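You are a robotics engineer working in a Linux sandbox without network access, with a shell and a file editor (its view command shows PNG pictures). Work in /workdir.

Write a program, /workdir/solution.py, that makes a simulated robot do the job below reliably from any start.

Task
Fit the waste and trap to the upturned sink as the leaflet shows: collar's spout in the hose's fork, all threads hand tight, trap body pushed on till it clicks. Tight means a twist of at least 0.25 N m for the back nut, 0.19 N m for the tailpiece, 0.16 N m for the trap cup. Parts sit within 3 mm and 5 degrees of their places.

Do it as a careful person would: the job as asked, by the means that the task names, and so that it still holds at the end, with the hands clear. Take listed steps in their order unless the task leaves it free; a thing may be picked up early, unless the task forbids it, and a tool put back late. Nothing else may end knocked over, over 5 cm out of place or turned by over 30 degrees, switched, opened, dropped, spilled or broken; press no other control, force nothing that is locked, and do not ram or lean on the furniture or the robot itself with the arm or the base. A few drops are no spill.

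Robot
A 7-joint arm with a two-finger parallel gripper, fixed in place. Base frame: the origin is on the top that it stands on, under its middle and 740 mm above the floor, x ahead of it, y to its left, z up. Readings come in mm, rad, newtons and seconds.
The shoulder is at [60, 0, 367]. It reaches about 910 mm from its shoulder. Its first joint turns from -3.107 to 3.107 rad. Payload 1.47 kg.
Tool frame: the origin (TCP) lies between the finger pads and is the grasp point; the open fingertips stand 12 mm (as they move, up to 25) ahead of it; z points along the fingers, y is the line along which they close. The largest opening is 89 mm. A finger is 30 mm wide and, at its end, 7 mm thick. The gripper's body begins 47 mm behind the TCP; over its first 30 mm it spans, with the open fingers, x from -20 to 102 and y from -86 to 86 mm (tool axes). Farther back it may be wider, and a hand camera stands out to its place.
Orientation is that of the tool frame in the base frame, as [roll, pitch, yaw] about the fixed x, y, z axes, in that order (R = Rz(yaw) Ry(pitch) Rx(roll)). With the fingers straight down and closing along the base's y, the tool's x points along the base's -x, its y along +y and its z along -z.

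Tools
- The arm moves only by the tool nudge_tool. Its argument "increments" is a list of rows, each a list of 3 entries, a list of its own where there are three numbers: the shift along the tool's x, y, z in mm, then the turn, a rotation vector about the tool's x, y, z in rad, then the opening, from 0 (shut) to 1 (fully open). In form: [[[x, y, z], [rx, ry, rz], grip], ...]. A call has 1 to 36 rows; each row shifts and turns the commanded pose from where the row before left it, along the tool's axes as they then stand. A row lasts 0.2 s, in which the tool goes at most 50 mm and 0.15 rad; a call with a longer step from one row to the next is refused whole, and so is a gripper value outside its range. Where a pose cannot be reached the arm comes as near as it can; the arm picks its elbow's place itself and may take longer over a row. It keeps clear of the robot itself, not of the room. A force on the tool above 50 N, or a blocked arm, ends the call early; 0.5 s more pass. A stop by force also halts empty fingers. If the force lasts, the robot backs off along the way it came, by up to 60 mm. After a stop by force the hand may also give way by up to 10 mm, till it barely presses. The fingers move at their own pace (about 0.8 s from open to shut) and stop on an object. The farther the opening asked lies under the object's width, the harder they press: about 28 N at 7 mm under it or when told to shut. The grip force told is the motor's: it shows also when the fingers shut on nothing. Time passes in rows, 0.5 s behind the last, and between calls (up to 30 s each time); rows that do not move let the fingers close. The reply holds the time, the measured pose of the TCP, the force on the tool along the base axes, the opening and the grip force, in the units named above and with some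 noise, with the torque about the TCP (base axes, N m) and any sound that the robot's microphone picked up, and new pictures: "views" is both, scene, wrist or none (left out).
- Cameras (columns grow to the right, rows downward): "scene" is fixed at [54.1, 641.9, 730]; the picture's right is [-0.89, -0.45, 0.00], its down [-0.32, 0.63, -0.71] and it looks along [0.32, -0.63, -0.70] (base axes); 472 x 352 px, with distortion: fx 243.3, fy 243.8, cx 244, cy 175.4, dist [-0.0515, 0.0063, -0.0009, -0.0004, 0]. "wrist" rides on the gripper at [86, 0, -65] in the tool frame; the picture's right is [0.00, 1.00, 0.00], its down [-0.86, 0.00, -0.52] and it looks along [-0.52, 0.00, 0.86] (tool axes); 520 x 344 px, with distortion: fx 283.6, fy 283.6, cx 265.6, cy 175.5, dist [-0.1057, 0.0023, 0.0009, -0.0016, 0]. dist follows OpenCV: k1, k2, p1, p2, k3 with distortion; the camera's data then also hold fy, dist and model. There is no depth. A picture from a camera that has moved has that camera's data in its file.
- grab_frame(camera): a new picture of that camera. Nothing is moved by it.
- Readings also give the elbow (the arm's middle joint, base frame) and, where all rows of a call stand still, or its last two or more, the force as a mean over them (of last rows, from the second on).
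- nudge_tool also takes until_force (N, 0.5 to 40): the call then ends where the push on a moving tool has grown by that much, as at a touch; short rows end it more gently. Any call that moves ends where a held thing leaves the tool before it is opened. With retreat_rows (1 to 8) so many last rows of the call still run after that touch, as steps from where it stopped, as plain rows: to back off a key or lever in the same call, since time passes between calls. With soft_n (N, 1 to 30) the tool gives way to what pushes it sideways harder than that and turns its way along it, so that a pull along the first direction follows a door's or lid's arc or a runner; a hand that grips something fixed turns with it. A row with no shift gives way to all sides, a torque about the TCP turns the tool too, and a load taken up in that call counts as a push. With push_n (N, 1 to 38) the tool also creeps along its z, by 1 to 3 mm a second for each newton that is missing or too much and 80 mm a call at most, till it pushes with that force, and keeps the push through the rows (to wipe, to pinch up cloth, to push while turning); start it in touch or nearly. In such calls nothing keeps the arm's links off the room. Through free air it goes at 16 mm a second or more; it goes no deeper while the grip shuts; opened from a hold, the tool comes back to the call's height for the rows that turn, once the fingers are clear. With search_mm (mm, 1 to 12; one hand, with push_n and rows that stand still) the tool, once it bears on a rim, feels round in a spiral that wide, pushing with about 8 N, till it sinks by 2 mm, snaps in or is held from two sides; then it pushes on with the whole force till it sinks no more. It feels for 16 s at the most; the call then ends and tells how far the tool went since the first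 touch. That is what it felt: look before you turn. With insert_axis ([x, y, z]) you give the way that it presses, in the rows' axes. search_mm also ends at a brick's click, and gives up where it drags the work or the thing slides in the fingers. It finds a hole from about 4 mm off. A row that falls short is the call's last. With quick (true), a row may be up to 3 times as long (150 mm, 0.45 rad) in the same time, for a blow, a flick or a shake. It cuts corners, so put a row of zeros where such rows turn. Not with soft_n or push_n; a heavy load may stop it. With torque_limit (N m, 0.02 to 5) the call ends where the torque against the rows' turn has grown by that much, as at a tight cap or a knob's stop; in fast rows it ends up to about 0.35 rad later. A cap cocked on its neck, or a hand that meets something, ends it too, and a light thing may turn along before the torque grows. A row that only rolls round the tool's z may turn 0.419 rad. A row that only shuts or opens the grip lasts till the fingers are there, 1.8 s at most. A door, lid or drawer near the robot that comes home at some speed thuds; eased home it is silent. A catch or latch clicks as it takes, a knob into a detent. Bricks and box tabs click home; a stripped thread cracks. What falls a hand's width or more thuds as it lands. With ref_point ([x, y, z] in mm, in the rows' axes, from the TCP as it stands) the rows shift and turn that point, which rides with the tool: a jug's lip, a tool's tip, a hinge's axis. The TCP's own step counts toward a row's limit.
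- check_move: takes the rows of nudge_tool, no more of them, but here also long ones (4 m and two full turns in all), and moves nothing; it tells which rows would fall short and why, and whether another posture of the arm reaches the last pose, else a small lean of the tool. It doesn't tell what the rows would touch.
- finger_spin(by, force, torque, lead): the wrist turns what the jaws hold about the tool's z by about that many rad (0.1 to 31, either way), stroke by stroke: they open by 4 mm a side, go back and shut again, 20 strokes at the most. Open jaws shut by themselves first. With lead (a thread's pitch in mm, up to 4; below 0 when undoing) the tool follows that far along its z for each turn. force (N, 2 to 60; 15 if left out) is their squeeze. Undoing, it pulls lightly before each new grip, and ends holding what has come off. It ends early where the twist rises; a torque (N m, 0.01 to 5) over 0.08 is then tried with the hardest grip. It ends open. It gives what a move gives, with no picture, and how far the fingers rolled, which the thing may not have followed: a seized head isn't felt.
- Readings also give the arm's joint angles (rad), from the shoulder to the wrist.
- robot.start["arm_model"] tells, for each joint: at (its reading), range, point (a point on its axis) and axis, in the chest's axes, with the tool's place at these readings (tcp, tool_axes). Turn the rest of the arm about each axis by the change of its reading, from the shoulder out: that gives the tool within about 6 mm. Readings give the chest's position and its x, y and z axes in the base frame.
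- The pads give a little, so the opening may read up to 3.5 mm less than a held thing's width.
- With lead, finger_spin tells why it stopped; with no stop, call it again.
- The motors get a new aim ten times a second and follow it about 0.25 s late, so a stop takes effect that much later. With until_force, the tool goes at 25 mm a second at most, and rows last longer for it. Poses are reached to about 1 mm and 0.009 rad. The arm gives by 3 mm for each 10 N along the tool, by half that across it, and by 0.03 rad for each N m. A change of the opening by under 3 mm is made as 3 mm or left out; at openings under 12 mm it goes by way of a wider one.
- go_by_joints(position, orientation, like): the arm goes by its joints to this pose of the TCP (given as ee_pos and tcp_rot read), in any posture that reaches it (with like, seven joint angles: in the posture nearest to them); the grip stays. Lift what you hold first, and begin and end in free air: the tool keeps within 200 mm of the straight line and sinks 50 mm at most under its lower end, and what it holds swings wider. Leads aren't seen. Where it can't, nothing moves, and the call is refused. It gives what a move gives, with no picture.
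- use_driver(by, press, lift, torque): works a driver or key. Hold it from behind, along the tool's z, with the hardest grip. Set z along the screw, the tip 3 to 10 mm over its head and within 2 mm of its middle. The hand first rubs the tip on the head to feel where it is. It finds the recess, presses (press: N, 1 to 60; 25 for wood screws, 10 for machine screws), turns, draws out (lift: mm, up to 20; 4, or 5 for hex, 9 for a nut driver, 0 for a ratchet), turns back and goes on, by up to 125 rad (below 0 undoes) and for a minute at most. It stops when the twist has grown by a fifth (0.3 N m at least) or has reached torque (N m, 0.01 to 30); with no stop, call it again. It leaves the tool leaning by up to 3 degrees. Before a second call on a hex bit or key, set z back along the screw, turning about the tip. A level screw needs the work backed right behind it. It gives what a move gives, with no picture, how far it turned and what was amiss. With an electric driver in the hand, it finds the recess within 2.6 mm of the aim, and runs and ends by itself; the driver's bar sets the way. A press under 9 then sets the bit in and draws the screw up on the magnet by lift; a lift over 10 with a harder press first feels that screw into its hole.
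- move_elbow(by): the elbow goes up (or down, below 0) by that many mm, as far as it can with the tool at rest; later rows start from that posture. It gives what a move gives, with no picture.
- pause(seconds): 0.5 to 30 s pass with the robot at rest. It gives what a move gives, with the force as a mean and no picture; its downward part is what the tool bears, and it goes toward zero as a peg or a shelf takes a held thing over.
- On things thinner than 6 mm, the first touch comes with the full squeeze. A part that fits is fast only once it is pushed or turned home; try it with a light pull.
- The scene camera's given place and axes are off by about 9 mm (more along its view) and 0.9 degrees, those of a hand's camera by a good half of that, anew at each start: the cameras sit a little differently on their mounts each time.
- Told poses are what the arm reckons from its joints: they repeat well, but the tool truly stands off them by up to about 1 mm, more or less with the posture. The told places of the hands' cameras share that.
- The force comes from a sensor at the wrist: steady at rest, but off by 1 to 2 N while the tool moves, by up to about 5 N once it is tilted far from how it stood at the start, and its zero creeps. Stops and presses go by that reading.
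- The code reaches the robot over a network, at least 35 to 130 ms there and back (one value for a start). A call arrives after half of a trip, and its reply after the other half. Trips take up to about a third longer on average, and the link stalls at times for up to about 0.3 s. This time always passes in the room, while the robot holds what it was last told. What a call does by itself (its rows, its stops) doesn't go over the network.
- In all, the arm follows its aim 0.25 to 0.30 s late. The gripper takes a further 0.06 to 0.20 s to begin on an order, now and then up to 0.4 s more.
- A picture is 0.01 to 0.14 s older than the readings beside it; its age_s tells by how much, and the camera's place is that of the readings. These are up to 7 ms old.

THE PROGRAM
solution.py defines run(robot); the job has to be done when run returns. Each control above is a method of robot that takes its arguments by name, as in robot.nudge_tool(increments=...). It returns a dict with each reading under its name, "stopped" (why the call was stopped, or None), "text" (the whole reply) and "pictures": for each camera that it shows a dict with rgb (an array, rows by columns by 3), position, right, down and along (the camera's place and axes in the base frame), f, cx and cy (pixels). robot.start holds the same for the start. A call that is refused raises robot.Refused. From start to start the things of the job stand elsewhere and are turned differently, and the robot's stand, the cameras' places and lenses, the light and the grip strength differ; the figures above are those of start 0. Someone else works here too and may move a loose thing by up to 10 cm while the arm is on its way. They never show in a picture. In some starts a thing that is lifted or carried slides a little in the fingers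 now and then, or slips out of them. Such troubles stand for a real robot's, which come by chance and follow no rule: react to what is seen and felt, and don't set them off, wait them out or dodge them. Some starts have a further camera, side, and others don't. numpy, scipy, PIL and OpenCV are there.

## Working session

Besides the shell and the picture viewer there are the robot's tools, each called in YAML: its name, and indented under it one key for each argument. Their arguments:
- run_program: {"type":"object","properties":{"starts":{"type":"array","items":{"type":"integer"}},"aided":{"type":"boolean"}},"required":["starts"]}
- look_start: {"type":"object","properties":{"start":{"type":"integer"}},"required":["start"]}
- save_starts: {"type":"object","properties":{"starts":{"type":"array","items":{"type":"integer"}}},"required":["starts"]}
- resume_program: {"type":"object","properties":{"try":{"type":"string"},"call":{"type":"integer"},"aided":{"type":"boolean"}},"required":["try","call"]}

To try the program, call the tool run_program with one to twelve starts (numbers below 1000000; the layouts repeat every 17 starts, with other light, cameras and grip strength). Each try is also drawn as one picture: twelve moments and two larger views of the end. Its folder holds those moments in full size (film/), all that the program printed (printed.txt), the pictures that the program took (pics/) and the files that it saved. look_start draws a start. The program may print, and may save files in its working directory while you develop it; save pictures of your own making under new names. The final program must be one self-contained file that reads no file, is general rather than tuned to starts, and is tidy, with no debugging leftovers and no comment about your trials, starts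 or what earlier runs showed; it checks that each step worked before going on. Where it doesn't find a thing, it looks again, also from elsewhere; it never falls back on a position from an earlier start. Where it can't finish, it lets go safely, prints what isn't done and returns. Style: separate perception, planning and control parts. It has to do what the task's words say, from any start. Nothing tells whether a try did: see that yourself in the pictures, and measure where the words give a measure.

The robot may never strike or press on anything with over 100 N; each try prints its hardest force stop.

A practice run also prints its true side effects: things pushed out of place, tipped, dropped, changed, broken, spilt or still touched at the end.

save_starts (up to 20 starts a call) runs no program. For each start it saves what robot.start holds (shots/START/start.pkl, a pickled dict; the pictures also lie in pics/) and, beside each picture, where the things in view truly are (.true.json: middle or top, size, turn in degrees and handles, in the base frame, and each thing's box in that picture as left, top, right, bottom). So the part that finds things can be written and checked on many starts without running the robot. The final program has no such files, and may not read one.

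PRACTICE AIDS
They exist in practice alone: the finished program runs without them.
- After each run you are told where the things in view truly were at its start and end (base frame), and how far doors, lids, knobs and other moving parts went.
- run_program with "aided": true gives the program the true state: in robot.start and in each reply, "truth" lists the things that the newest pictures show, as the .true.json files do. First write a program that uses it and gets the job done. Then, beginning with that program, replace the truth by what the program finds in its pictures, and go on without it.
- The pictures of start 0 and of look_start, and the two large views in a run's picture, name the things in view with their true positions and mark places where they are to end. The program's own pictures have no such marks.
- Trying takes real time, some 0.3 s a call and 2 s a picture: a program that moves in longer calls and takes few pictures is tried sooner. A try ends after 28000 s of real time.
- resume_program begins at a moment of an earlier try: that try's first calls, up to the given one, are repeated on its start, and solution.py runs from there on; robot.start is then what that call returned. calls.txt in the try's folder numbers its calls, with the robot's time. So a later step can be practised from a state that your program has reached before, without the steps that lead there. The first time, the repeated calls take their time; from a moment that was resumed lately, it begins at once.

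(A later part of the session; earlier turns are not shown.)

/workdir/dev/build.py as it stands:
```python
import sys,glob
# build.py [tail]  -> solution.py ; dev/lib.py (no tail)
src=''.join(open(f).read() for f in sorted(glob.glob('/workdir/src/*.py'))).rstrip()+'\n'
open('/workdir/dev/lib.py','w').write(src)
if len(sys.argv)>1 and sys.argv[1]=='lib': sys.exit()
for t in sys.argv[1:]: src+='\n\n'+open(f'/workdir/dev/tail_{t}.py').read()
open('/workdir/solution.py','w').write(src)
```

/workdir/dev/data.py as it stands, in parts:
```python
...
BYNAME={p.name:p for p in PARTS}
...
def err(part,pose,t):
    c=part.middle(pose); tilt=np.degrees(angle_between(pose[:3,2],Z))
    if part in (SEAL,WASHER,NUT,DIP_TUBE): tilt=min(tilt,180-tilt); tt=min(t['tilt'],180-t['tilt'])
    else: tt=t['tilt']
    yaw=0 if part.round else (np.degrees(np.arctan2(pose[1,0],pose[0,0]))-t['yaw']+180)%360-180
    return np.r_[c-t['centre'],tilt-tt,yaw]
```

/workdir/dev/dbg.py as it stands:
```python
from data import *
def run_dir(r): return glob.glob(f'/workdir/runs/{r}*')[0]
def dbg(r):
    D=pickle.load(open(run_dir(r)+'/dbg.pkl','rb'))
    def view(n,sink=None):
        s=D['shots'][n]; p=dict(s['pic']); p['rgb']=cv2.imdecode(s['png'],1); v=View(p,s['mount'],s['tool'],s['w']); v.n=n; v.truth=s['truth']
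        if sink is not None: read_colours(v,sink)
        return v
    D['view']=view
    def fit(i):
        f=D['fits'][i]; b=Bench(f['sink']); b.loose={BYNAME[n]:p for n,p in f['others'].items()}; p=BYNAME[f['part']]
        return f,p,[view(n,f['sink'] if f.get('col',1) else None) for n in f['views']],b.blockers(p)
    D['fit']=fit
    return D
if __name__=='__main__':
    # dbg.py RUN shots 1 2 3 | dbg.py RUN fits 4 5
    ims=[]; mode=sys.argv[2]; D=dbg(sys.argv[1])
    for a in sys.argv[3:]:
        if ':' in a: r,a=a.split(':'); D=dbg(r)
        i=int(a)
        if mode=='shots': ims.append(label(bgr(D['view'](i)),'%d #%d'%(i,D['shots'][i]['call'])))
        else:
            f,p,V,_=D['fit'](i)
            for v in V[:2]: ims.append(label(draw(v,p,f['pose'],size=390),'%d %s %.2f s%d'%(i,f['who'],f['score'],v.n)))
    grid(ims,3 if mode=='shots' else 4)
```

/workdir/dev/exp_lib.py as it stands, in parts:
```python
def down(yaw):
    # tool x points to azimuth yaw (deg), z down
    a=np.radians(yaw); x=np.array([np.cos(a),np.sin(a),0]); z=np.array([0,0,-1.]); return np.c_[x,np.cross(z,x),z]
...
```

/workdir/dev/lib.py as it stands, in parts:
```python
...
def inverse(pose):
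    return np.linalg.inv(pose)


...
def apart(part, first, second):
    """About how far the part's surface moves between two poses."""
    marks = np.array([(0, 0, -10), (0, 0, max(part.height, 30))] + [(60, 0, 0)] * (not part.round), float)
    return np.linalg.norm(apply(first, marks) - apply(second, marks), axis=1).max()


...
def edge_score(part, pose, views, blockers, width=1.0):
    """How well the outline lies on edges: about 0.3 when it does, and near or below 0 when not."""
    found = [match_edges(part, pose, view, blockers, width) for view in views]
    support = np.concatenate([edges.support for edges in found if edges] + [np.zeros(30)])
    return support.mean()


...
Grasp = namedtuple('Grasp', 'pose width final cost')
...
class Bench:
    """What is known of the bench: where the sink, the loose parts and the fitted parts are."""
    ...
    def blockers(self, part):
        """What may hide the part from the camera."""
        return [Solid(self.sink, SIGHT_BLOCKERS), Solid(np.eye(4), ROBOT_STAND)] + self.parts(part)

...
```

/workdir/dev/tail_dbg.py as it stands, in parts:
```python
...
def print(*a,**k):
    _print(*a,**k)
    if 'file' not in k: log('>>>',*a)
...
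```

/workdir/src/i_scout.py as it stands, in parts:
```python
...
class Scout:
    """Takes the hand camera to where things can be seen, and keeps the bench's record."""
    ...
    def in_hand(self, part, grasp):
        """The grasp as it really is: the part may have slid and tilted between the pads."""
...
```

run_program:
  starts: [4,10,13,15,2,8]
  aided: true

```text
start 4: the program ran to its end; ended at 112 s after 56 calls; force stops 0; side effects: sk seal is still touched; picture: runs/029_start4/film.png
truly, at the start (base frame, mm): waste seal middle [143.0, -359.0, 27.0], turned 40.0 degrees; overflow collar middle [179.0, -521.0, 29.0], turned -167.0 degrees; fibre washer middle [227.0, -429.0, 28.0], turned 43.0 degrees; dip tube middle [637.0, -69.0, 26.0], turned 109.0 degrees; back nut middle [32.0, -293.0, 25.0], turned 67.0 degrees; tailpiece middle [49.0, -441.0, 51.0], turned -142.0 degrees; trap body middle [503.0, 213.0, 35.0], turned -145.0 degrees; trap cup middle [669.0, 60.0, 44.0], turned -92.0 degrees
truly, at the end (base frame, mm): waste seal middle [353.0, -128.0, 223.0], turned 70.0 degrees; overflow collar middle [179.0, -521.0, 29.0], turned -167.0 degrees; fibre washer middle [227.0, -429.0, 28.0], turned 43.0 degrees; dip tube middle [637.0, -69.0, 26.0], turned 109.0 degrees; back nut middle [32.0, -293.0, 25.0], turned 67.0 degrees; tailpiece middle [49.0, -441.0, 51.0], turned -142.0 degrees; trap body middle [503.0, 213.0, 35.0], turned -145.0 degrees; trap cup middle [669.0, 60.0, 44.0], turned -92.0 degrees
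n(robot)
         ~~~~^^^^^^^
  File "solution.py", line 1606, in run
    while left and fitter.fit(left[0]):
                   ~~~~~~~~~~^^^^^^^^^
  File "solution.py", line 1421, in fit
    self.put()
    ~~~~~~~~^^
  File "solution.py", line 1473, in put
    self.lower(placing.place)
    ~~~~~~~~~~^^^^^^^^^^^^^^^
  File "solution.py", line 1506, in lower
    self.check_load()
    ~~~~~~~~~~~~~~~^^
  File "solution.py", line 1441, in check_load
    self.load = self.load._replace(grasp=self.scout.in_hand(part, grasp))
                                         ~~~~~~~~~~~~~~~~~~^^^^^^^^^^^^^
  File "solution.py", line 1385, in in_hand
    slides = [X * 5, X * -5, X * 0] + [way * length for way in [Z] + [down] * (down[2] < 0.97)
                                                                     ~~~~~~~^~~~~~~~~~~~~~~~~~
TypeError: can't multiply sequence by non-int of type 'numpy.bool'

calls 56 pics 21 clock 112 real 98

start 10: the program ran to its end; ended at 120 s after 60 calls; force stops 0; side effects: sk seal is still touched; picture: runs/029_start10/film.png
truly, at the start (base frame, mm): waste seal middle [301.0, -216.0, 30.0], turned 45.0 degrees; overflow collar middle [232.0, -280.0, 29.0], turned -149.0 degrees; fibre washer middle [361.0, -293.0, 28.0], turned 48.0 degrees; dip tube middle [763.0, -17.0, 36.0], turned -41.0 degrees; back nut middle [242.0, -125.0, 25.0], turned 168.0 degrees; tailpiece middle [156.0, -173.0, 51.0], turned -118.0 degrees; trap body middle [707.0, 127.0, 43.0], turned -34.0 degrees; trap cup middle [810.0, 223.0, 44.0], turned -103.0 degrees
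truly, at the end (base frame, mm): waste seal middle [495.0, 14.0, 223.0], turned 99.0 degrees; overflow collar middle [232.0, -280.0, 29.0], turned -149.0 degrees; fibre washer middle [361.0, -293.0, 28.0], turned 48.0 degrees; dip tube middle [763.0, -17.0, 36.0], turned -41.0 degrees; back nut middle [242.0, -125.0, 25.0], turned 168.0 degrees; tailpiece middle [156.0, -173.0, 51.0], turned -118.0 degrees; trap body middle [707.0, 127.0, 43.0], turned -34.0 degrees; trap cup middle [810.0, 223.0, 44.0], turned -103.0 degrees
n(robot)
         ~~~~^^^^^^^
  File "solution.py", line 1606, in run
    while left and fitter.fit(left[0]):
                   ~~~~~~~~~~^^^^^^^^^
  File "solution.py", line 1421, in fit
    self.put()
    ~~~~~~~~^^
  File "solution.py", line 1473, in put
    self.lower(placing.place)
    ~~~~~~~~~~^^^^^^^^^^^^^^^
  File "solution.py", line 1506, in lower
    self.check_load()
    ~~~~~~~~~~~~~~~^^
  File "solution.py", line 1441, in check_load
    self.load = self.load._replace(grasp=self.scout.in_hand(part, grasp))
                                         ~~~~~~~~~~~~~~~~~~^^^^^^^^^^^^^
  File "solution.py", line 1385, in in_hand
    slides = [X * 5, X * -5, X * 0] + [way * length for way in [Z] + [down] * (down[2] < 0.97)
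                                                                     ~~~~~~~^~~~~~~~~~~~~~~~~~
TypeError: can't multiply sequence by non-int of type 'numpy.bool'

calls 60 pics 21 clock 120 real 92

start 13: the program ran to its end; ended at 118 s after 57 calls; force stops 0; side effects: sk seal is still touched; picture: runs/029_start13/film.png
truly, at the start (base frame, mm): waste seal middle [276.0, -133.0, 22.0], turned 79.0 degrees; overflow collar middle [482.0, -276.0, 11.0], turned -58.0 degrees; fibre washer middle [455.0, -90.0, 28.0], turned 90.0 degrees; dip tube middle [311.0, 429.0, 36.0], turned 139.0 degrees; back nut middle [383.0, -268.0, 7.0], turned -48.0 degrees; tailpiece middle [203.0, -303.0, 24.0], turned 160.0 degrees; trap body middle [406.0, 637.0, 43.0], turned 15.0 degrees; trap cup middle [434.0, 522.0, 44.0], turned 41.0 degrees
truly, at the end (base frame, mm): waste seal middle [340.0, 210.0, 224.0], turned 50.0 degrees; overflow collar middle [482.0, -276.0, 11.0], turned -58.0 degrees; fibre washer middle [455.0, -90.0, 28.0], turned 90.0 degrees; dip tube middle [311.0, 429.0, 36.0], turned 139.0 degrees; back nut middle [383.0, -268.0, 7.0], turned -48.0 degrees; tailpiece middle [203.0, -303.0, 24.0], turned 160.0 degrees; trap body middle [406.0, 637.0, 43.0], turned 15.0 degrees; trap cup middle [434.0, 522.0, 44.0], turned 41.0 degrees
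n(robot)
         ~~~~^^^^^^^
  File "solution.py", line 1606, in run
    while left and fitter.fit(left[0]):
                   ~~~~~~~~~~^^^^^^^^^
  File "solution.py", line 1421, in fit
    self.put()
    ~~~~~~~~^^
  File "solution.py", line 1473, in put
    self.lower(placing.place)
    ~~~~~~~~~~^^^^^^^^^^^^^^^
  File "solution.py", line 1506, in lower
    self.check_load()
    ~~~~~~~~~~~~~~~^^
  File "solution.py", line 1441, in check_load
    self.load = self.load._replace(grasp=self.scout.in_hand(part, grasp))
                                         ~~~~~~~~~~~~~~~~~~^^^^^^^^^^^^^
  File "solution.py", line 1385, in in_hand
    slides = [X * 5, X * -5, X * 0] + [way * length for way in [Z] + [down] * (down[2] < 0.97)
                                                                     ~~~~~~~^~~~~~~~~~~~~~~~~~
TypeError: can't multiply sequence by non-int of type 'numpy.bool'

calls 57 pics 21 clock 118 real 95

start 15: the program ran to its end; ended at 112 s after 52 calls; force stops 0; side effects: sk seal is still touched; picture: runs/029_start15/film.png
truly, at the start (base frame, mm): waste seal middle [365.0, -190.0, 30.0], turned 90.0 degrees; overflow collar middle [388.0, -314.0, 29.0], turned -112.0 degrees; fibre washer middle [443.0, -203.0, 25.0], turned 87.0 degrees; dip tube middle [276.0, 351.0, 26.0], turned -8.0 degrees; back nut middle [227.0, -147.0, 19.0], turned -117.0 degrees; tailpiece middle [281.0, -282.0, 51.0], turned -116.0 degrees; trap body middle [407.0, 491.0, 43.0], turned -54.0 degrees; trap cup middle [227.0, 350.0, 34.0], turned 109.0 degrees
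truly, at the end (base frame, mm): waste seal middle [365.0, -191.0, 121.0], turned 91.0 degrees; overflow collar middle [388.0, -314.0, 29.0], turned -112.0 degrees; fibre washer middle [443.0, -203.0, 25.0], turned 87.0 degrees; dip tube middle [276.0, 351.0, 26.0], turned -8.0 degrees; back nut middle [227.0, -147.0, 19.0], turned -117.0 degrees; tailpiece middle [281.0, -282.0, 51.0], turned -116.0 degrees; trap body middle [407.0, 491.0, 43.0], turned -54.0 degrees; trap cup middle [227.0, 350.0, 34.0], turned 109.0 degrees
 call last):
  File "solution.py", line 1674, in run
    try: _run(robot)
         ~~~~^^^^^^^
  File "solution.py", line 1606, in run
    while left and fitter.fit(left[0]):
                   ~~~~~~~~~~^^^^^^^^^
  File "solution.py", line 1420, in fit
    self.pick(part, pose, tried)
    ~~~~~~~~~^^^^^^^^^^^^^^^^^^^
  File "solution.py", line 1463, in pick
    self.check_load()
    ~~~~~~~~~~~~~~~^^
  File "solution.py", line 1441, in check_load
    self.load = self.load._replace(grasp=self.scout.in_hand(part, grasp))
                                         ~~~~~~~~~~~~~~~~~~^^^^^^^^^^^^^
  File "solution.py", line 1385, in in_hand
    slides = [X * 5, X * -5, X * 0] + [way * length for way in [Z] + [down] * (down[2] < 0.97)
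                                                                     ~~~~~~~^~~~~~~~~~~~~~~~~~
TypeError: can't multiply sequence by non-int of type 'numpy.bool'

calls 52 pics 20 clock 112 real 96

start 2: the program ran to its end; ended at 104 s after 51 calls; force stops 0; side effects: sk seal is still touched; picture: runs/029_start2/film.png
truly, at the start (base frame, mm): waste seal middle [230.0, -286.0, 30.0], turned 45.0 degrees; overflow collar middle [192.0, -379.0, 29.0], turned -73.0 degrees; fibre washer middle [294.0, -350.0, 28.0], turned 45.0 degrees; dip tube middle [514.0, 193.0, 36.0], turned 168.0 degrees; back nut middle [162.0, -198.0, 25.0], turned 117.0 degrees; tailpiece middle [125.0, -294.0, 51.0], turned 47.0 degrees; trap body middle [719.0, -4.0, 35.0], turned -34.0 degrees; trap cup middle [572.0, 302.0, 34.0], turned 72.0 degrees
truly, at the end (base frame, mm): waste seal middle [230.0, -286.0, 121.0], turned 45.0 degrees; overflow collar middle [192.0, -379.0, 29.0], turned -73.0 degrees; fibre washer middle [294.0, -350.0, 28.0], turned 45.0 degrees; dip tube middle [514.0, 193.0, 36.0], turned 168.0 degrees; back nut middle [162.0, -198.0, 25.0], turned 117.0 degrees; tailpiece middle [125.0, -294.0, 51.0], turned 47.0 degrees; trap body middle [719.0, -4.0, 35.0], turned -34.0 degrees; trap cup middle [572.0, 302.0, 34.0], turned 72.0 degrees
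 call last):
  File "solution.py", line 1674, in run
    try: _run(robot)
         ~~~~^^^^^^^
  File "solution.py", line 1606, in run
    while left and fitter.fit(left[0]):
                   ~~~~~~~~~~^^^^^^^^^
  File "solution.py", line 1420, in fit
    self.pick(part, pose, tried)
    ~~~~~~~~~^^^^^^^^^^^^^^^^^^^
  File "solution.py", line 1463, in pick
    self.check_load()
    ~~~~~~~~~~~~~~~^^
  File "solution.py", line 1441, in check_load
    self.load = self.load._replace(grasp=self.scout.in_hand(part, grasp))
                                         ~~~~~~~~~~~~~~~~~~^^^^^^^^^^^^^
  File "solution.py", line 1385, in in_hand
    slides = [X * 5, X * -5, X * 0] + [way * length for way in [Z] + [down] * (down[2] < 0.97)
                                                                     ~~~~~~~^~~~~~~~~~~~~~~~~~
TypeError: can't multiply sequence by non-int of type 'numpy.bool'

calls 51 pics 20 clock 104 real 94

start 8: the program ran to its end; ended at 609 s after 289 calls; force stops 0; side effects: sk trap is still touched; picture: runs/029_start8/film.png
truly, at the start (base frame, mm): waste seal middle [355.0, 47.0, 27.0], turned 88.0 degrees; overflow collar middle [397.0, -110.0, 11.0], turned 22.0 degrees; fibre washer middle [455.0, 60.0, 28.0], turned 90.0 degrees; dip tube middle [423.0, 699.0, 54.0], turned -90.0 degrees; back nut middle [265.0, 101.0, 25.0], turned 72.0 degrees; tailpiece middle [292.0, -78.0, 51.0], turned 146.0 degrees; trap body middle [448.0, 626.0, 41.0], turned 2.0 degrees; trap cup middle [210.0, 608.0, 34.0], turned -156.0 degrees
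truly, at the end (base frame, mm): overflow collar middle [340.0, 374.0, 157.0], turned 88.0 degrees; dip tube middle [423.0, 699.0, 54.0], turned -90.0 degrees; back nut middle [340.0, 360.0, 179.0], turned -142.0 degrees; tailpiece middle [340.0, 360.0, 221.0], turned 60.0 degrees; trap body middle [449.0, 626.0, 131.0], turned 2.0 degrees; trap cup middle [210.0, 608.0, 34.0], turned -156.0 degrees
waste seal: fitted
overflow collar: fitted
fibre washer: fitted
back nut: fitted
tailpiece: fitted
 call last):
  File "solution.py", line 1674, in run
    try: _run(robot)
         ~~~~^^^^^^^
  File "solution.py", line 1606, in run
    while left and fitter.fit(left[0]):
                   ~~~~~~~~~~^^^^^^^^^
  File "solution.py", line 1420, in fit
    self.pick(part, pose, tried)
    ~~~~~~~~~^^^^^^^^^^^^^^^^^^^
  File "solution.py", line 1463, in pick
    self.check_load()
    ~~~~~~~~~~~~~~~^^
  File "solution.py", line 1441, in check_load
    self.load = self.load._replace(grasp=self.scout.in_hand(part, grasp))
                                         ~~~~~~~~~~~~~~~~~~^^^^^^^^^^^^^
  File "solution.py", line 1385, in in_hand
    slides = [X * 5, X * -5, X * 0] + [way * length for way in [Z] + [down] * (down[2] < 0.97)
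                                                                     ~~~~~~~^~~~~~~~~~~~~~~~~~
TypeError: can't multiply sequence by non-int of type 'numpy.bool'

calls 289 pics 55 clock 609 real 339
```

```bash
cd /workdir && python3 - <<'E'
def sub(p,a,b,n=1):
    s=open(p).read(); assert s.count(a)>=1,(p,a); open(p,'w').write(s.replace(a,b))
sub('src/i_scout.py',"""            slides = [X * 5, X * -5, X * 0] + [way * length for way in [Z] + [down] * (down[2] < 0.97)
                                               for length in (5, 10, 15, 20, 26)]
""","""            ways = [Z] if down[2] > 0.97 else [Z, down]
            slides = [X * 5, X * -5, X * 0] + [way * length for way in ways for length in (5, 10, 15, 20, 26)]
""")
E
python3 dev/build.py dbg
cat > dev/t27.py <<'E'
from dbg import *
import types
# replay in_hand offline
for r in sys.argv[1:]:
  D=dbg(r); seen=set()
  for i,f in enumerate(D['fits']):
    if f['who']!='in_hand' or tuple(f['views']) in seen: continue
    seen.add(tuple(f['views']))
    p=BYNAME[f['part']]; v=D['view'](f['views'][0]); b=Bench(f['sink']); b.loose={BYNAME[n]:q for n,q in f['others'].items()}
    sc=Scout(types.SimpleNamespace(look=lambda:v,pose=v.tool)); sc.bench=b
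    t={t['name']:t for t in v.truth}.get(p.name)
    g=Grasp(inverse(f['guess'])@v.tool,v.opening,True,0)
    try:
        pose=v.tool@inverse(sc.in_hand(p,g).pose); e=err(p,pose,t); s=edge_score(p,pose,[v],b.blockers(p))
        if np.abs(e).max()>1.6 or s<.15 or apart(p,pose,f['guess'])>4: print(r,i,p.name,'%.2f'%s,e.round(1),'moved %.1f'%apart(p,pose,f['guess']))
    except Setback as e: print(r,i,p.name,e)
E
cd dev; OMP_NUM_THREADS=1 python3 t27.py 027_start10 027_start4 027_start13 026
```

```text
027_start10 40 tailpiece 0.24 [-0.2 -0.3  0.3  0.8  0. ] moved 19.6
027_start4 26 back nut 0.21 [-0.3  0.7  0.7 -0.3  0. ] moved 7.4
027_start4 31 tailpiece 0.13 [ 0.3 -0.1 -0.5  0.4  0. ] moved 0.6
027_start4 43 trap body 0.07 [ 0.3  1.6  0.6 -0.2  0.8] moved 2.2
027_start4 62 dip tube 0.23 [ 0.4 -0.1  0.2 -0.1  0. ] moved 4.5
027_start13 46 trap body 0.09 [ 0.7 -0.6  2.8 -3.6 -0.3] moved 5.2
```

run_program:
  starts: [4,10,13,15]
  aided: true

```text
start 4: the program ran to its end; ended at 919 s after 437 calls; force stops 0; side effects: none; picture: runs/030_start4/film.png
truly, at the start (base frame, mm): waste seal middle [143.0, -359.0, 27.0], turned 40.0 degrees; overflow collar middle [179.0, -521.0, 29.0], turned -167.0 degrees; fibre washer middle [227.0, -429.0, 28.0], turned 43.0 degrees; dip tube middle [637.0, -69.0, 26.0], turned 109.0 degrees; back nut middle [32.0, -293.0, 25.0], turned 67.0 degrees; tailpiece middle [49.0, -441.0, 51.0], turned -142.0 degrees; trap body middle [503.0, 213.0, 35.0], turned -145.0 degrees; trap cup middle [669.0, 60.0, 44.0], turned -92.0 degrees
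truly, at the end (base frame, mm): waste seal middle [352.0, -127.0, 142.0], turned -100.0 degrees; overflow collar middle [363.0, -118.0, 157.0], turned 44.0 degrees; fibre washer middle [354.0, -127.0, 170.0], turned 101.0 degrees; back nut middle [354.0, -127.0, 179.0], turned -179.0 degrees; tailpiece middle [354.0, -127.0, 221.0], turned -50.0 degrees; trap body middle [378.0, -103.0, 276.0], turned 45.0 degrees; trap cup middle [354.0, -127.0, 317.0], turned -51.0 degrees
waste seal: fitted
overflow collar: fitted
fibre washer: fitted
back nut: fitted
tailpiece: fitted
trap body: fitted
dip tube: fitted
trap cup: fitted
The waste and trap are fitted.
calls 437 pics 77 clock 919 real 487

start 10: the program ran to its end; ended at 657 s after 350 calls; force stops 0; side effects: none; picture: runs/030_start10/film.png
truly, at the start (base frame, mm): waste seal middle [301.0, -216.0, 30.0], turned 45.0 degrees; overflow collar middle [232.0, -280.0, 29.0], turned -149.0 degrees; fibre washer middle [361.0, -293.0, 28.0], turned 48.0 degrees; dip tube middle [763.0, -17.0, 36.0], turned -41.0 degrees; back nut middle [242.0, -125.0, 25.0], turned 168.0 degrees; tailpiece middle [156.0, -173.0, 51.0], turned -118.0 degrees; trap body middle [707.0, 127.0, 43.0], turned -34.0 degrees; trap cup middle [810.0, 223.0, 44.0], turned -103.0 degrees
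truly, at the end (base frame, mm): waste seal middle [496.0, 14.0, 142.0], turned 99.0 degrees; overflow collar middle [504.0, 23.0, 157.0], turned 45.0 degrees; fibre washer middle [495.0, 14.0, 170.0], turned -120.0 degrees; dip tube middle [763.0, -17.0, 36.0], turned -41.0 degrees; back nut middle [495.0, 14.0, 191.0], turned -166.0 degrees; tailpiece middle [156.0, -173.0, 51.0], turned -118.0 degrees; trap body middle [707.0, 127.0, 43.0], turned -34.0 degrees; trap cup middle [810.0, 223.0, 44.0], turned -103.0 degrees
waste seal: fitted
overflow collar: fitted
fibre washer: fitted
back nut: it does not come free
back nut: it does not come free
back nut: it does not come free
back nut: it does not come free
back nut: it does not come free
back nut: it does not come free
back nut: it does not come free
back nut: it does not come free
back nut: it does not come free
back nut: it does not come free
back nut: it does not come free
back nut: it does not come free
back nut: it does not come free
not done: back nut, tailpiece, trap body, dip tube, trap cup
calls 350 pics 81 clock 657 real 336

start 13: the program ran to its end; ended at 1109 s after 500 calls; force stops 0; side effects: none; picture: runs/030_start13/film.png
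truly, at the start (base frame, mm): waste seal middle [276.0, -133.0, 22.0], turned 79.0 degrees; overflow collar middle [482.0, -276.0, 11.0], turned -58.0 degrees; fibre washer middle [455.0, -90.0, 28.0], turned 90.0 degrees; dip tube middle [311.0, 429.0, 36.0], turned 139.0 degrees; back nut middle [383.0, -268.0, 7.0], turned -48.0 degrees; tailpiece middle [203.0, -303.0, 24.0], turned 160.0 degrees; trap body middle [406.0, 637.0, 43.0], turned 15.0 degrees; trap cup middle [434.0, 522.0, 44.0], turned 41.0 degrees
truly, at the end (base frame, mm): waste seal middle [340.0, 210.0, 142.0], turned 48.0 degrees; overflow collar middle [340.0, 224.0, 157.0], turned 88.0 degrees; back nut middle [340.0, 210.0, 179.0], turned 8.0 degrees; tailpiece middle [340.0, 210.0, 221.0], turned -160.0 degrees; trap body middle [342.0, 245.0, 276.0], turned 86.0 degrees; trap cup middle [340.0, 210.0, 317.0], turned 154.0 degrees
waste seal: fitted
overflow collar: fitted
fibre washer: fitted
back nut: fitted
tailpiece: fitted
trap body: it does not come free
trap body: fitted
dip tube: fitted
trap cup: fitted
The waste and trap are fitted.
calls 500 pics 85 clock 1109 real 572

start 15: the program ran to its end; ended at 677 s after 367 calls; force stops 0; side effects: none; picture: runs/030_start15/film.png
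truly, at the start (base frame, mm): waste seal middle [365.0, -190.0, 30.0], turned 90.0 degrees; overflow collar middle [388.0, -314.0, 29.0], turned -112.0 degrees; fibre washer middle [443.0, -203.0, 25.0], turned 87.0 degrees; dip tube middle [276.0, 351.0, 26.0], turned -8.0 degrees; back nut middle [227.0, -147.0, 19.0], turned -117.0 degrees; tailpiece middle [281.0, -282.0, 51.0], turned -116.0 degrees; trap body middle [407.0, 491.0, 43.0], turned -54.0 degrees; trap cup middle [227.0, 350.0, 34.0], turned 109.0 degrees
truly, at the end (base frame, mm): waste seal middle [340.0, 111.0, 142.0], turned 152.0 degrees; overflow collar middle [341.0, 123.0, 157.0], turned 90.0 degrees; fibre washer middle [340.0, 110.0, 170.0], turned -155.0 degrees; dip tube middle [276.0, 351.0, 26.0], turned -8.0 degrees; back nut middle [340.0, 110.0, 191.0], turned -59.0 degrees; trap body middle [407.0, 491.0, 43.0], turned -54.0 degrees; trap cup middle [227.0, 350.0, 34.0], turned 109.0 degrees
waste seal: fitted
overflow collar: fitted
fibre washer: the fingers hold 8 mm, not 57
fibre washer: fitted
back nut: it does not come free
back nut: it does not come free
back nut: it does not come free
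back nut: it does not come free
back nut: it does not come free
back nut: it does not come free
back nut: it does not come free
back nut: it does not come free
back nut: it does not come free
back nut: it does not come free
back nut: it does not come free
back nut: it does not come free
back nut: it does not come free
not done: back nut, tailpiece, trap body, dip tube, trap cup
calls 367 pics 86 clock 677 real 344
```

```bash
cd /workdir && grep -v "  twist" runs/030_start13/log.txt | cut -c1-250 | awk '/tailpiece: fitted/{f=1} f' | head -70 | grep -v "until_force': 12"; grep "cal " runs/030_start13/log.txt | tail -1; grep "  twist" runs/030_start13/log.txt | tail -32 | cut -c1-90
```

```text
  712 >>> tailpiece: fitted
  723   39:examine trap body 0.36 err [-0.8  1.1 -0. ] tilt 89.5/90 yaw 14.7/15.0 true [406.0, 637.0, 43.0] moved [-0.2 -0.4  0.2] [-0.9  0.7  0.1]
  723 PICK #341 trap body final False w 48.5 lean 75 tilt 26 cost 5.5 [ 0.9  1.2  0.   0.8  0.4  1.3 -1. ] 1.7s
  729   40:recheck trap body 0.32 err [-1.   1.4  0.4] tilt 90.1/90 yaw 14.8/15.0 true [406.0, 637.0, 43.0] moved [-0.2  0.2  0.4] [ 0.8 -0.5  0. ]
  735    #347 nudge_tool {'until_force': 5} [384.8 595.   58.8] F [-0.7, -0.1, 0.3] T [0.02, -0.12, -0.03] w 60.0 
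  741   41:in_hand trap body 0.26 err [-0.9  0.7  0.7] tilt 89.5/90 yaw 14.5/14.0 true [405.0, 638.0, 133.0] moved [ 0.3 -0.1  0.1] [-0.4 -0.5  0.1]
  741 PLACE #351 (None, array([0. , 0.2, 0. , 2.1, 0.8, 1.9, 0.6]), np.float64(0.4))
  748   42:in_hand trap body 0.25 err [ 1.5 -0.6  0.6] tilt 1.6/2 yaw -117.4/-121.0 true [322.0, 181.0, 316.0] moved [ 0.8 -0.6 -0.5] [-2.7 -1.7 -0.5]
  752    #358 nudge_tool {'until_force': 4} [347.4 202.1 331. ] F [-0.6, 0.0, -0.7] T [0.01, -0.05, -0.08] w 48.4 stopped in row 8: TOUCH
  770    #359 nudge_tool {'push_n': 8, 'search_mm': 4} [347.2 203.7 315.1] F [4.9, -11.4, 6.8] T [-0.06, -0.26, -0.07] w 48.4 the tool went since the first touch: [-0.5, 1.3, 0.6]
  786   43:inspect trap body 0.21 err [ 0.1  0.7 -0.7] tilt 0.3/0 yaw -125.1/-125.0 true [320.0, 182.0, 277.0] moved [-0.9 -0.5 -1.5] [ 0.6 -0.4 -3.1]
  786 PICK #367 trap body final True w 57 lean 0 tilt 0 cost 0.0 [ 0.6 -0.4  0.   2.3  0.   1.2  2.6] 1.6s
  796   44:recheck trap body 0.17 err [-0.   1.  -1.2] tilt 0.4/0 yaw -125.4/-125.0 true [320.0, 182.0, 277.0] moved [-0.1  0.3 -0.4] [ 0.4  0.  -0.4]
  802    #374 nudge_tool {'until_force': 5} [340.1 211.3 291.9] F [-1.0, 0.0, 0.7] T [0.02, -0.15, -0.01] w 67.6 
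  809   45:in_hand trap body 0.24 err [ 0.   0.8 -1.1] tilt 0.2/0 yaw -125.1/-125.0 true [320.0, 182.0, 367.0] moved [-0.  -0.3  0.2] [ 0.6  0.2 -0.5]
  809 PLACE #378 (None, array([ 0.6, -0.4,  0. ,  2.4, -0. ,  1.1, -1.2]), np.float64(0.0))
  816   46:in_hand trap body 0.26 err [-0.1 -0.  -1. ] tilt 0.2/0 yaw 89.7/90.0 true [340.0, 246.0, 318.0] moved [0.  0.1 0.1] [-0.1  0.   0.1]
  820    #384 nudge_tool {'until_force': 4} [340.1 210.6 307.3] F [-1.1, -0.1, -0.9] T [-0.1, -0.16, -0.01] w 56.0 stopped in row 9: TOUCH
  838    #385 nudge_tool {'push_n': 8, 'search_mm': 4} [340.7 211.1 291.6] F [-7.3, -7.3, 10.9] T [0.04, 0.0, 0.03] w 56.0 the tool went since the first touch: [0.3, 0.3, -0.2]
  841    #386 nudge_tool {'until_force': 36} [339.9 212.6 283. ] F [-16.4, -7.7, 27.6] T [-0.3, 0.44, 0.06] w 56.0 heard: snap
  855   47:inspect trap body 0.11 err [-0.7  1.6 -4.8] tilt 1.0/0 yaw 87.2/86.0 true [342.0, 245.0, 276.0] moved [-0.7 -0.6  4.6] [-0.2  0.2  0.3]
  855 PICK #393 trap body final True w 57 lean 0 tilt 1 cost 0.0 [ 0.7 -0.4 -0.   2.3 -0.   1.2 -0.3] 1.5s
  862   48:recheck trap body 0.16 err [-0.4  0.2 -1.5] tilt 0.7/0 yaw 86.9/86.0 true [342.0, 245.0, 276.0] moved [ 0.4 -1.3  3.3] [ 0.9  0.3 -0.3]
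  868    #399 nudge_tool {'until_force': 5} [340.1 210.9 289.3] F [-0.7, 0.3, 0.4] T [-0.03, -0.12, 0.0] w 67.6 
  871 >>> trap body: it does not come free
  884   49:inspect trap body 0.22 err [ 0.4  0.6 -0.9] tilt 0.2/0 yaw 86.5/86.0 true [342.0, 245.0, 276.0] moved [ 0.4 -0.   1.1] [-0.2 -0.9 -0.4]
  884 >>> trap body: fitted
  893   50:examine dip tube 0.25 err [-0.4  0.7 -0.3] tilt 0.5/0 true [311.0, 429.0, 36.0] moved [-0.4  0.1  1. ] [-0.1 -0.1 -0.1]
  893 PICK #415 dip tube final True w 25 lean 15 tilt 15 cost 0.7 [ 1.1  0.6 -0.   1.8 -0.1  1.  -0.4] 1.6s
  902   51:recheck dip tube 0.23 err [-0.6  0.9  0.2] tilt 0.6/0 true [311.0, 429.0, 36.0] moved [-0.2  0.3  0.4] [-0.3  0.2 -0. ]
  908    #422 nudge_tool {'until_force': 5} [310.5 433.5  76.4] F [-0.9, 0.3, 0.6] T [0.0, -0.13, 0.03] w 35.6 
  914   52:in_hand dip tube 0.22 err [-1.1 -0.  -0.4] tilt 1.0/0 true [312.0, 429.0, 126.0] moved [ 0.  -0.2 -0.5] [ 0.1  1.9 -0.4]
  914 PLACE #426 (None, array([ 0.7, -0.2, -0. ,  1.9, -0. ,  1.7, -0.1]), np.float64(0.4))
  920   53:in_hand dip tube 0.20 err [-0.1  1.2  0. ] tilt 0.7/1 true [341.0, 210.0, 375.0] moved [ 0.6  0.1 -0.5] [ 0.1 -0.5 -0.4]
  928    #433 nudge_tool {'until_force': 4} [344.5 214.1 347.5] F [-1.3, 0.3, 1.1] T [0.01, -0.09, 0.01] w 25.2 stopped in row 30: TOUCH
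  932    #434 nudge_tool {'push_n': 8, 'search_mm': 4} [343.9 213.7 334.4] F [-1.6, 0.0, 1.2] T [0.08, -0.17, 0.03] w 25.2 the tool went since the first touch: [-0.6, -0.7, -13.1]|stopped in row 1: it sank and bears again, or is held from two sides; 
  945   54:inspect dip tube 0.19 err [ 0.4  0.5 -0.4] tilt 0.3/0 true [340.0, 210.0, 294.0] moved [-0.3 -0.2 -0.4] [ 0.3 -0.3 -0. ]
  945 >>> dip tube: fitted
  955   55:examine trap cup 0.38 err [-0.4  0.9 -1.2] tilt 1.1/0 true [434.0, 522.0, 44.0] moved [-0.4 -0.3  0.6] [-1.7 -0.2  0.1]
  955 PICK #447 trap cup final True w 57.5 lean 0 tilt 1 cost 0.0 [ 1.   0.8 -0.   1.4 -0.   0.9 -0.3] 1.7s
  962   56:recheck trap cup 0.26 err [-0.4  0.9 -1. ] tilt 0.2/0 true [434.0, 522.0, 44.0] moved [-0.   0.   0.2] [ 0.8 -0.5  0. ]
  968    #453 nudge_tool {'until_force': 5} [433.6 522.8  58.9] F [-1.2, 0.1, 0.2] T [0.01, -0.18, -0.01] w 68.4 
  974   57:in_hand trap cup 0.25 err [ 0.1  1.2 -0.1] tilt 0.6/1 true [434.0, 522.0, 133.0] moved [0.  0.  0.1] [-0.  -0.3 -0. ]
  974 PLACE #457 (None, array([ 0.6, -0.4,  0. ,  2.3,  0. ,  1.3, -2.5]), np.float64(0.0))
  981   58:in_hand trap cup 0.21 err [0.4 0.9 0.2] tilt 0.4/0 true [339.0, 210.0, 364.0] moved [ 0.1  0.  -0.2] [ 0.1  0.4 -0. ]
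  987    #464 nudge_tool {'until_force': 4} [340.  210.6 341. ] F [-1.8, 0.0, 0.8] T [0.0, -0.17, 0.0] w 58.4 stopped in row 15: TOUCH
  995    #465 nudge_tool {'push_n': 4, 'torque_limit': 0.3} [340.3 210.7 338.5] F [-2.2, -0.3, 3.0] T [-0.04, -0.18, 0.03] w 58.4 
  999    #469 nudge_tool {'until_force': 5} [340.3 210.8 338.6] F [-1.0, 0.1, 0.5] T [0.0, -0.15, 0.0] w 68.4 
 1052    #470 finger_spin {'by': 12, 'force': 15, 'torque': 0.12, 'lead': 3.0} [339.9 210.9 334.6] F [-1.1, -0.1, 0.1] T [0.03, -0.17, -0.01] w 72.8 fingers rolled: 12.008|strokes: 5
 1075    #471 finger_spin {'by': 12, 'force': 15, 'torque': 0.12, 'lead': 3.0} [339.4 210.3 334.1] F [-0.9, 0.0, 0.1] T [0.03, -0.14, -0.01] w 72.8 fingers rolled: 1.484|strokes: 3|stopped: the twist at the wrist rose to the torque asked for
 1109   59:inspect trap cup 0.25 err [0.  0.9 0.1] tilt 0.1/0 true [340.0, 210.0, 317.0] moved [-0.1  0.2  0.2] [0.1 0.1 0. ]
 1109 >>> trap cup: fitted
 1109 >>> The waste and trap are fitted.
   37 cal [340.26, 210.73] 90.08 [ 1.5 -2.3  1.8] [-0.52, 0.02, -0.01] [1.0, 1.0, 1.0, 1.0, 1.0, 1.0, 0.95, 1.0]
  420    twist -0.011 j7 -0.96 [-0.01, -0.02, -0.01] F [-0.6, 0.4, 0.0]
  425    twist 0.094 j7 -0.85 [0.12, 0.09, 0.08] F [0.5, 0.2, 0.3]
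  428    twist 0.155 j7 -0.81 [0.18, 0.15, 0.14] F [0.8, 0.0, 0.4]
  432    twist 0.225 j7 -0.77 [0.27, 0.22, 0.19] F [0.9, -0.5, 0.4]
  436    twist 0.245 j7 -0.74 [0.33, 0.24, 0.21] F [0.8, -0.2, 0.3]
  439    twist 0.274 j7 -0.71 [0.32, 0.27, 0.23] F [0.8, -0.2, 0.0]
  443    twist 0.244 j7 -0.66 [0.26, 0.24, 0.19] F [0.3, -0.4, 0.6]
  446    twist 0.322 j7 -0.63 [0.34, 0.32, 0.29] F [0.9, -0.1, -0.2]
  450    twist 0.321 j7 -0.59 [0.39, 0.32, 0.31] F [0.9, 1.5, 0.0]
  453    twist 0.412 j7 -0.54 [0.41, 0.41, 0.25] F [-0.1, -0.8, 0.6]
  457    twist 0.312 j7 -0.50 [0.35, 0.31, 0.21] F [0.4, 0.0, 0.2]
  460    twist 0.220 j7 -0.46 [0.32, 0.22, 0.19] F [-0.4, 0.5, 0.2]
  464    twist 0.290 j7 -0.42 [0.34, 0.27, 0.29] F [-0.9, -0.1, 0.2]
  468    twist 0.108 j7 -0.38 [0.11, 0.09, 0.11] F [0.4, 1.2, 0.1]
  471    twist 0.252 j7 -0.34 [0.25, 0.14, 0.28] F [-0.2, 0.5, 0.0]
  475    twist 0.491 j7 -0.31 [0.62, 0.49, 0.48] F [-0.2, 0.7, 0.2]
  669    twist -0.020 j7 -0.95 [-0.02, -0.02, -0.02] F [-0.9, 0.4, 0.3]
  674    twist 0.270 j7 -0.84 [0.33, 0.26, 0.27] F [-0.4, -0.1, 0.2]
  678    twist 0.270 j7 -0.81 [0.32, 0.27, 0.21] F [-0.6, -0.7, 0.2]
  682    twist 0.260 j7 -0.77 [0.26, 0.29, 0.23] F [-1.0, -0.6, 0.3]
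  685    twist 0.349 j7 -0.73 [0.36, 0.35, 0.34] F [-1.3, -1.4, 0.5]
  689    twist 0.338 j7 -0.69 [0.36, 0.34, 0.32] F [-1.4, -3.4, 0.9]
  692    twist 0.269 j7 -0.65 [0.3, 0.26, 0.27] F [-0.5, -2.5, 0.3]
  696    twist 0.199 j7 -0.60 [0.21, 0.19, 0.2] F [-1.4, -3.6, 1.1]
  699    twist 0.489 j7 -0.57 [0.53, 0.49, 0.46] F [-0.1, -2.9, 0.6]
 1080    twist -0.008 j7 -0.91 [-0.01, -0.01, 0.0] F [-1.3, -0.2, 0.4]
 1086    twist 0.261 j7 -0.81 [0.26, 0.26, 0.26] F [-0.9, -0.7, 2.8]
 1089    twist 0.291 j7 -0.77 [0.29, 0.29, 0.28] F [2.5, 0.0, 0.2]
 1093    twist 0.283 j7 -0.73 [0.29, 0.28, 0.28] F [2.0, 0.8, 0.2]
 1096    twist 0.294 j7 -0.70 [0.31, 0.29, 0.28] F [0.0, 0.1, 0.2]
```

```bash
cd /workdir && grep -v "  twist" runs/030_start15/log.txt | cut -c1-250 | awk '/collar: fitted/{f=1} /come free/{f=0} f' | head -70
```

```text
  200 >>> overflow collar: fitted
  208   21:examine fibre washer 0.35 err [ 0.4 -0.4  0.2] tilt 11.6/11 true [443.0, -203.0, 25.0] moved [0.3 0.1 0. ] [-1.2 -1.9 -0.3]
  208 PICK #99 fibre washer final True w 57 lean 15 tilt 8 cost 2.1 [-0.5  0.2 -0.   2.5 -0.3  0.3 -1.2] 1.0s
  217   22:recheck fibre washer 0.27 err [ 0.4 -0.2  0.7] tilt 10.7/11 true [443.0, -203.0, 25.0] moved [-0.   0.1  0.5] [-0.3  0.8  0. ]
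  223    #106 nudge_tool {'until_force': 5} [ 442.9 -200.8   43. ] F [-0.1, 0.7, 0.2] T [-0.12, -0.01, -0.02] w 68.0 
  224    #107 nudge_tool {} [ 445.  -205.1   53.8] F [-0.4, -4.4, 7.0] T [0.03, 0.05, 0.12] w 8.0 stopped in row 1: the held thing left the tool; the commanded pose is now the measured one
  224 >>> fibre washer: the fingers hold 8 mm, not 57
  228    #109 nudge_tool {'until_force': 12} [ 442.7 -197.3   79.9] F [-0.1, 0.2, -0.2] T [-0.04, -0.01, 0.0] w 27.0 
  235   23:examine fibre washer -0.27 err [27.4  0.3 -6.5] tilt 9.4/15 true [420.0, -203.0, 27.0] moved [ 4.   0.6 -5.3] [ 3.1 13.4  1.7]
  235   24:search fibre washer 0.37 err [-0.1  0.3  0.9] tilt 14.9/15 true [420.0, -203.0, 27.0] moved [0.2 0.4 0.7] [-2.7  3.7 -1.3]
  242   25:examine fibre washer 0.38 err [-0.   0.3  0.7] tilt 15.3/15 true [420.0, -203.0, 27.0] moved [ 0.  -0.  -0.2] [-0.5 -0.5 -0.1]
  242 PICK #118 fibre washer final True w 57 lean 0 tilt 15 cost 1.7 [-0.4  0.2 -0.   2.5 -0.7  0.4  1.9] 0.7s
  250   26:recheck fibre washer 0.33 err [0.  0.3 1.3] tilt 14.6/15 true [420.0, -203.0, 27.0] moved [ 0.1 -0.   0.6] [ 0.7  0.1 -0. ]
  255    #124 nudge_tool {'until_force': 5} [ 420.3 -197.7   45.5] F [-0.1, 0.1, 0.2] T [-0.02, 0.0, 0.0] w 68.0 
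  259    #126 nudge_tool {'until_force': 12} [ 420.2 -197.7   70.5] F [-0.1, 0.0, 0.0] T [-0.01, 0.01, 0.0] w 57.4 
  262   27:in_hand fibre washer 0.22 err [ 0.2 -0.1  0. ] tilt 15.1/16 true [420.0, -202.0, 117.0] moved [-0.4  0.1  1.3] [-0.7  0.4  0.1]
  262 PLACE #128 (None, array([ 0.4, -0.5, -0. ,  2.7,  0. ,  0.9, -0.4]), np.float64(0.3))
  268   28:in_hand fibre washer 0.23 err [ 0.1 -0.4 -0.1] tilt 0.5/1 true [340.0, 111.0, 222.0] moved [ 0.1 -0.1 -0. ] [-0.4  0.1  0.1]
  275    #135 nudge_tool {'until_force': 4} [340.6 109.8 189.4] F [-0.2, 0.1, 0.8] T [-0.01, 0.04, 0.01] w 57.4 stopped in row 22: TOUCH
  278    #137 nudge_tool {'until_force': 12} [340.8 109.7 219.4] F [-0.2, 0.3, -0.1] T [-0.04, 0.0, 0.01] w 68.0 
  288   29:inspect fibre washer 0.19 err [0.3 0.1 0.4] tilt 0.2/0 true [340.0, 110.0, 170.0] moved [0.3 0.2 0.2] [ 0.  0. -0.]
  288 >>> fibre washer: fitted
  298   30:examine back nut 0.27 err [ 0.3 -0.4  0.4] tilt 26.3/26 true [227.0, -147.0, 19.0] moved [ 0.2  0.2 -0.6] [-0.7  1.2 -0.2]
  298 PICK #148 back nut final False w 56.5 lean 30 tilt 5 cost 5.7 [ 0.4 -0.6 -1.4  2.9 -1.1  0.7  0.9] 0.7s
  304   31:recheck back nut 0.21 err [ 0.2 -0.8  0.1] tilt 26.1/26 true [227.0, -147.0, 19.0] moved [-0.1 -0.4 -0.3] [ 0.4 -0.3  0.2]
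  310    #155 nudge_tool {'until_force': 5} [ 228.6 -147.7   35.6] F [-0.1, 0.2, -0.1] T [-0.03, 0.01, 0.02] w 68.0 
  314    #157 nudge_tool {'until_force': 12} [ 228.6 -147.9   60.9] F [0.1, 0.3, -0.3] T [-0.04, 0.04, 0.01] w 55.9 
  316   32:in_hand back nut 0.16 err [-0.4 -0.5  1.2] tilt 25.9/27 true [227.0, -148.0, 110.0] moved [-0.1  0.3 -1.8] [ 0.  -0.  -0.2]
  316   33:in_hand back nut 0.16 err [-0.5 -0.5  1.2] tilt 25.9/27 true [227.0, -148.0, 110.0] (24 guesses, 1.3s)
  316 PLACE #159 (None, array([0.3, 0. , 0. , 2.3, 0. , 1.4, 0.1]), np.float64(0.1))
  324   34:in_hand back nut 0.19 err [1.8 1.1 0.5] tilt 1.0/1 true [340.0, 110.0, 226.0] moved [ 1.4 -0.5 -1.1] [ 0.   0.9 -0.7]
  329    #166 nudge_tool {'until_force': 4} [347.9 111.9 205.2] F [3.4, 2.8, -2.2] T [0.01, 0.01, 0.02] w 55.9 stopped in row 13: TOUCH
  333    #168 nudge_tool {'until_force': 12} [361.6 115.6 232.2] F [0.6, 0.2, 0.0] T [-0.03, 0.09, 0.05] w 67.3 
  343   35:inspect back nut 0.24 err [0.2 0.3 0. ] tilt 1.2/0 true [340.0, 110.0, 191.0] moved [-1.4 -0.2 -0.9] [-0.7  1.1  0. ]
  343 PICK #173 back nut final True w 56.5 lean 0 tilt 1 cost 0.2 [ 0.4 -0.5  0.   2.6 -0.   1.   0.1] 1.0s
  348   36:recheck back nut 0.22 err [0.2 0.3 0.3] tilt 1.2/0 true [340.0, 110.0, 191.0] moved [0.  0.1 0.2] [-0.1 -2.1  0. ]
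  354    #179 nudge_tool {'until_force': 5} [340.9 111.2 208.8] F [-0.1, 0.0, 0.2] T [0.01, 0.01, -0.01] w 67.3 
  357    #181 nudge_tool {'until_force': 12} [341.  110.7 209.1] F [0.2, -0.7, 0.2] T [-0.02, 0.01, 0.01] w 55.5 stopped in row 3: TOUCH
```

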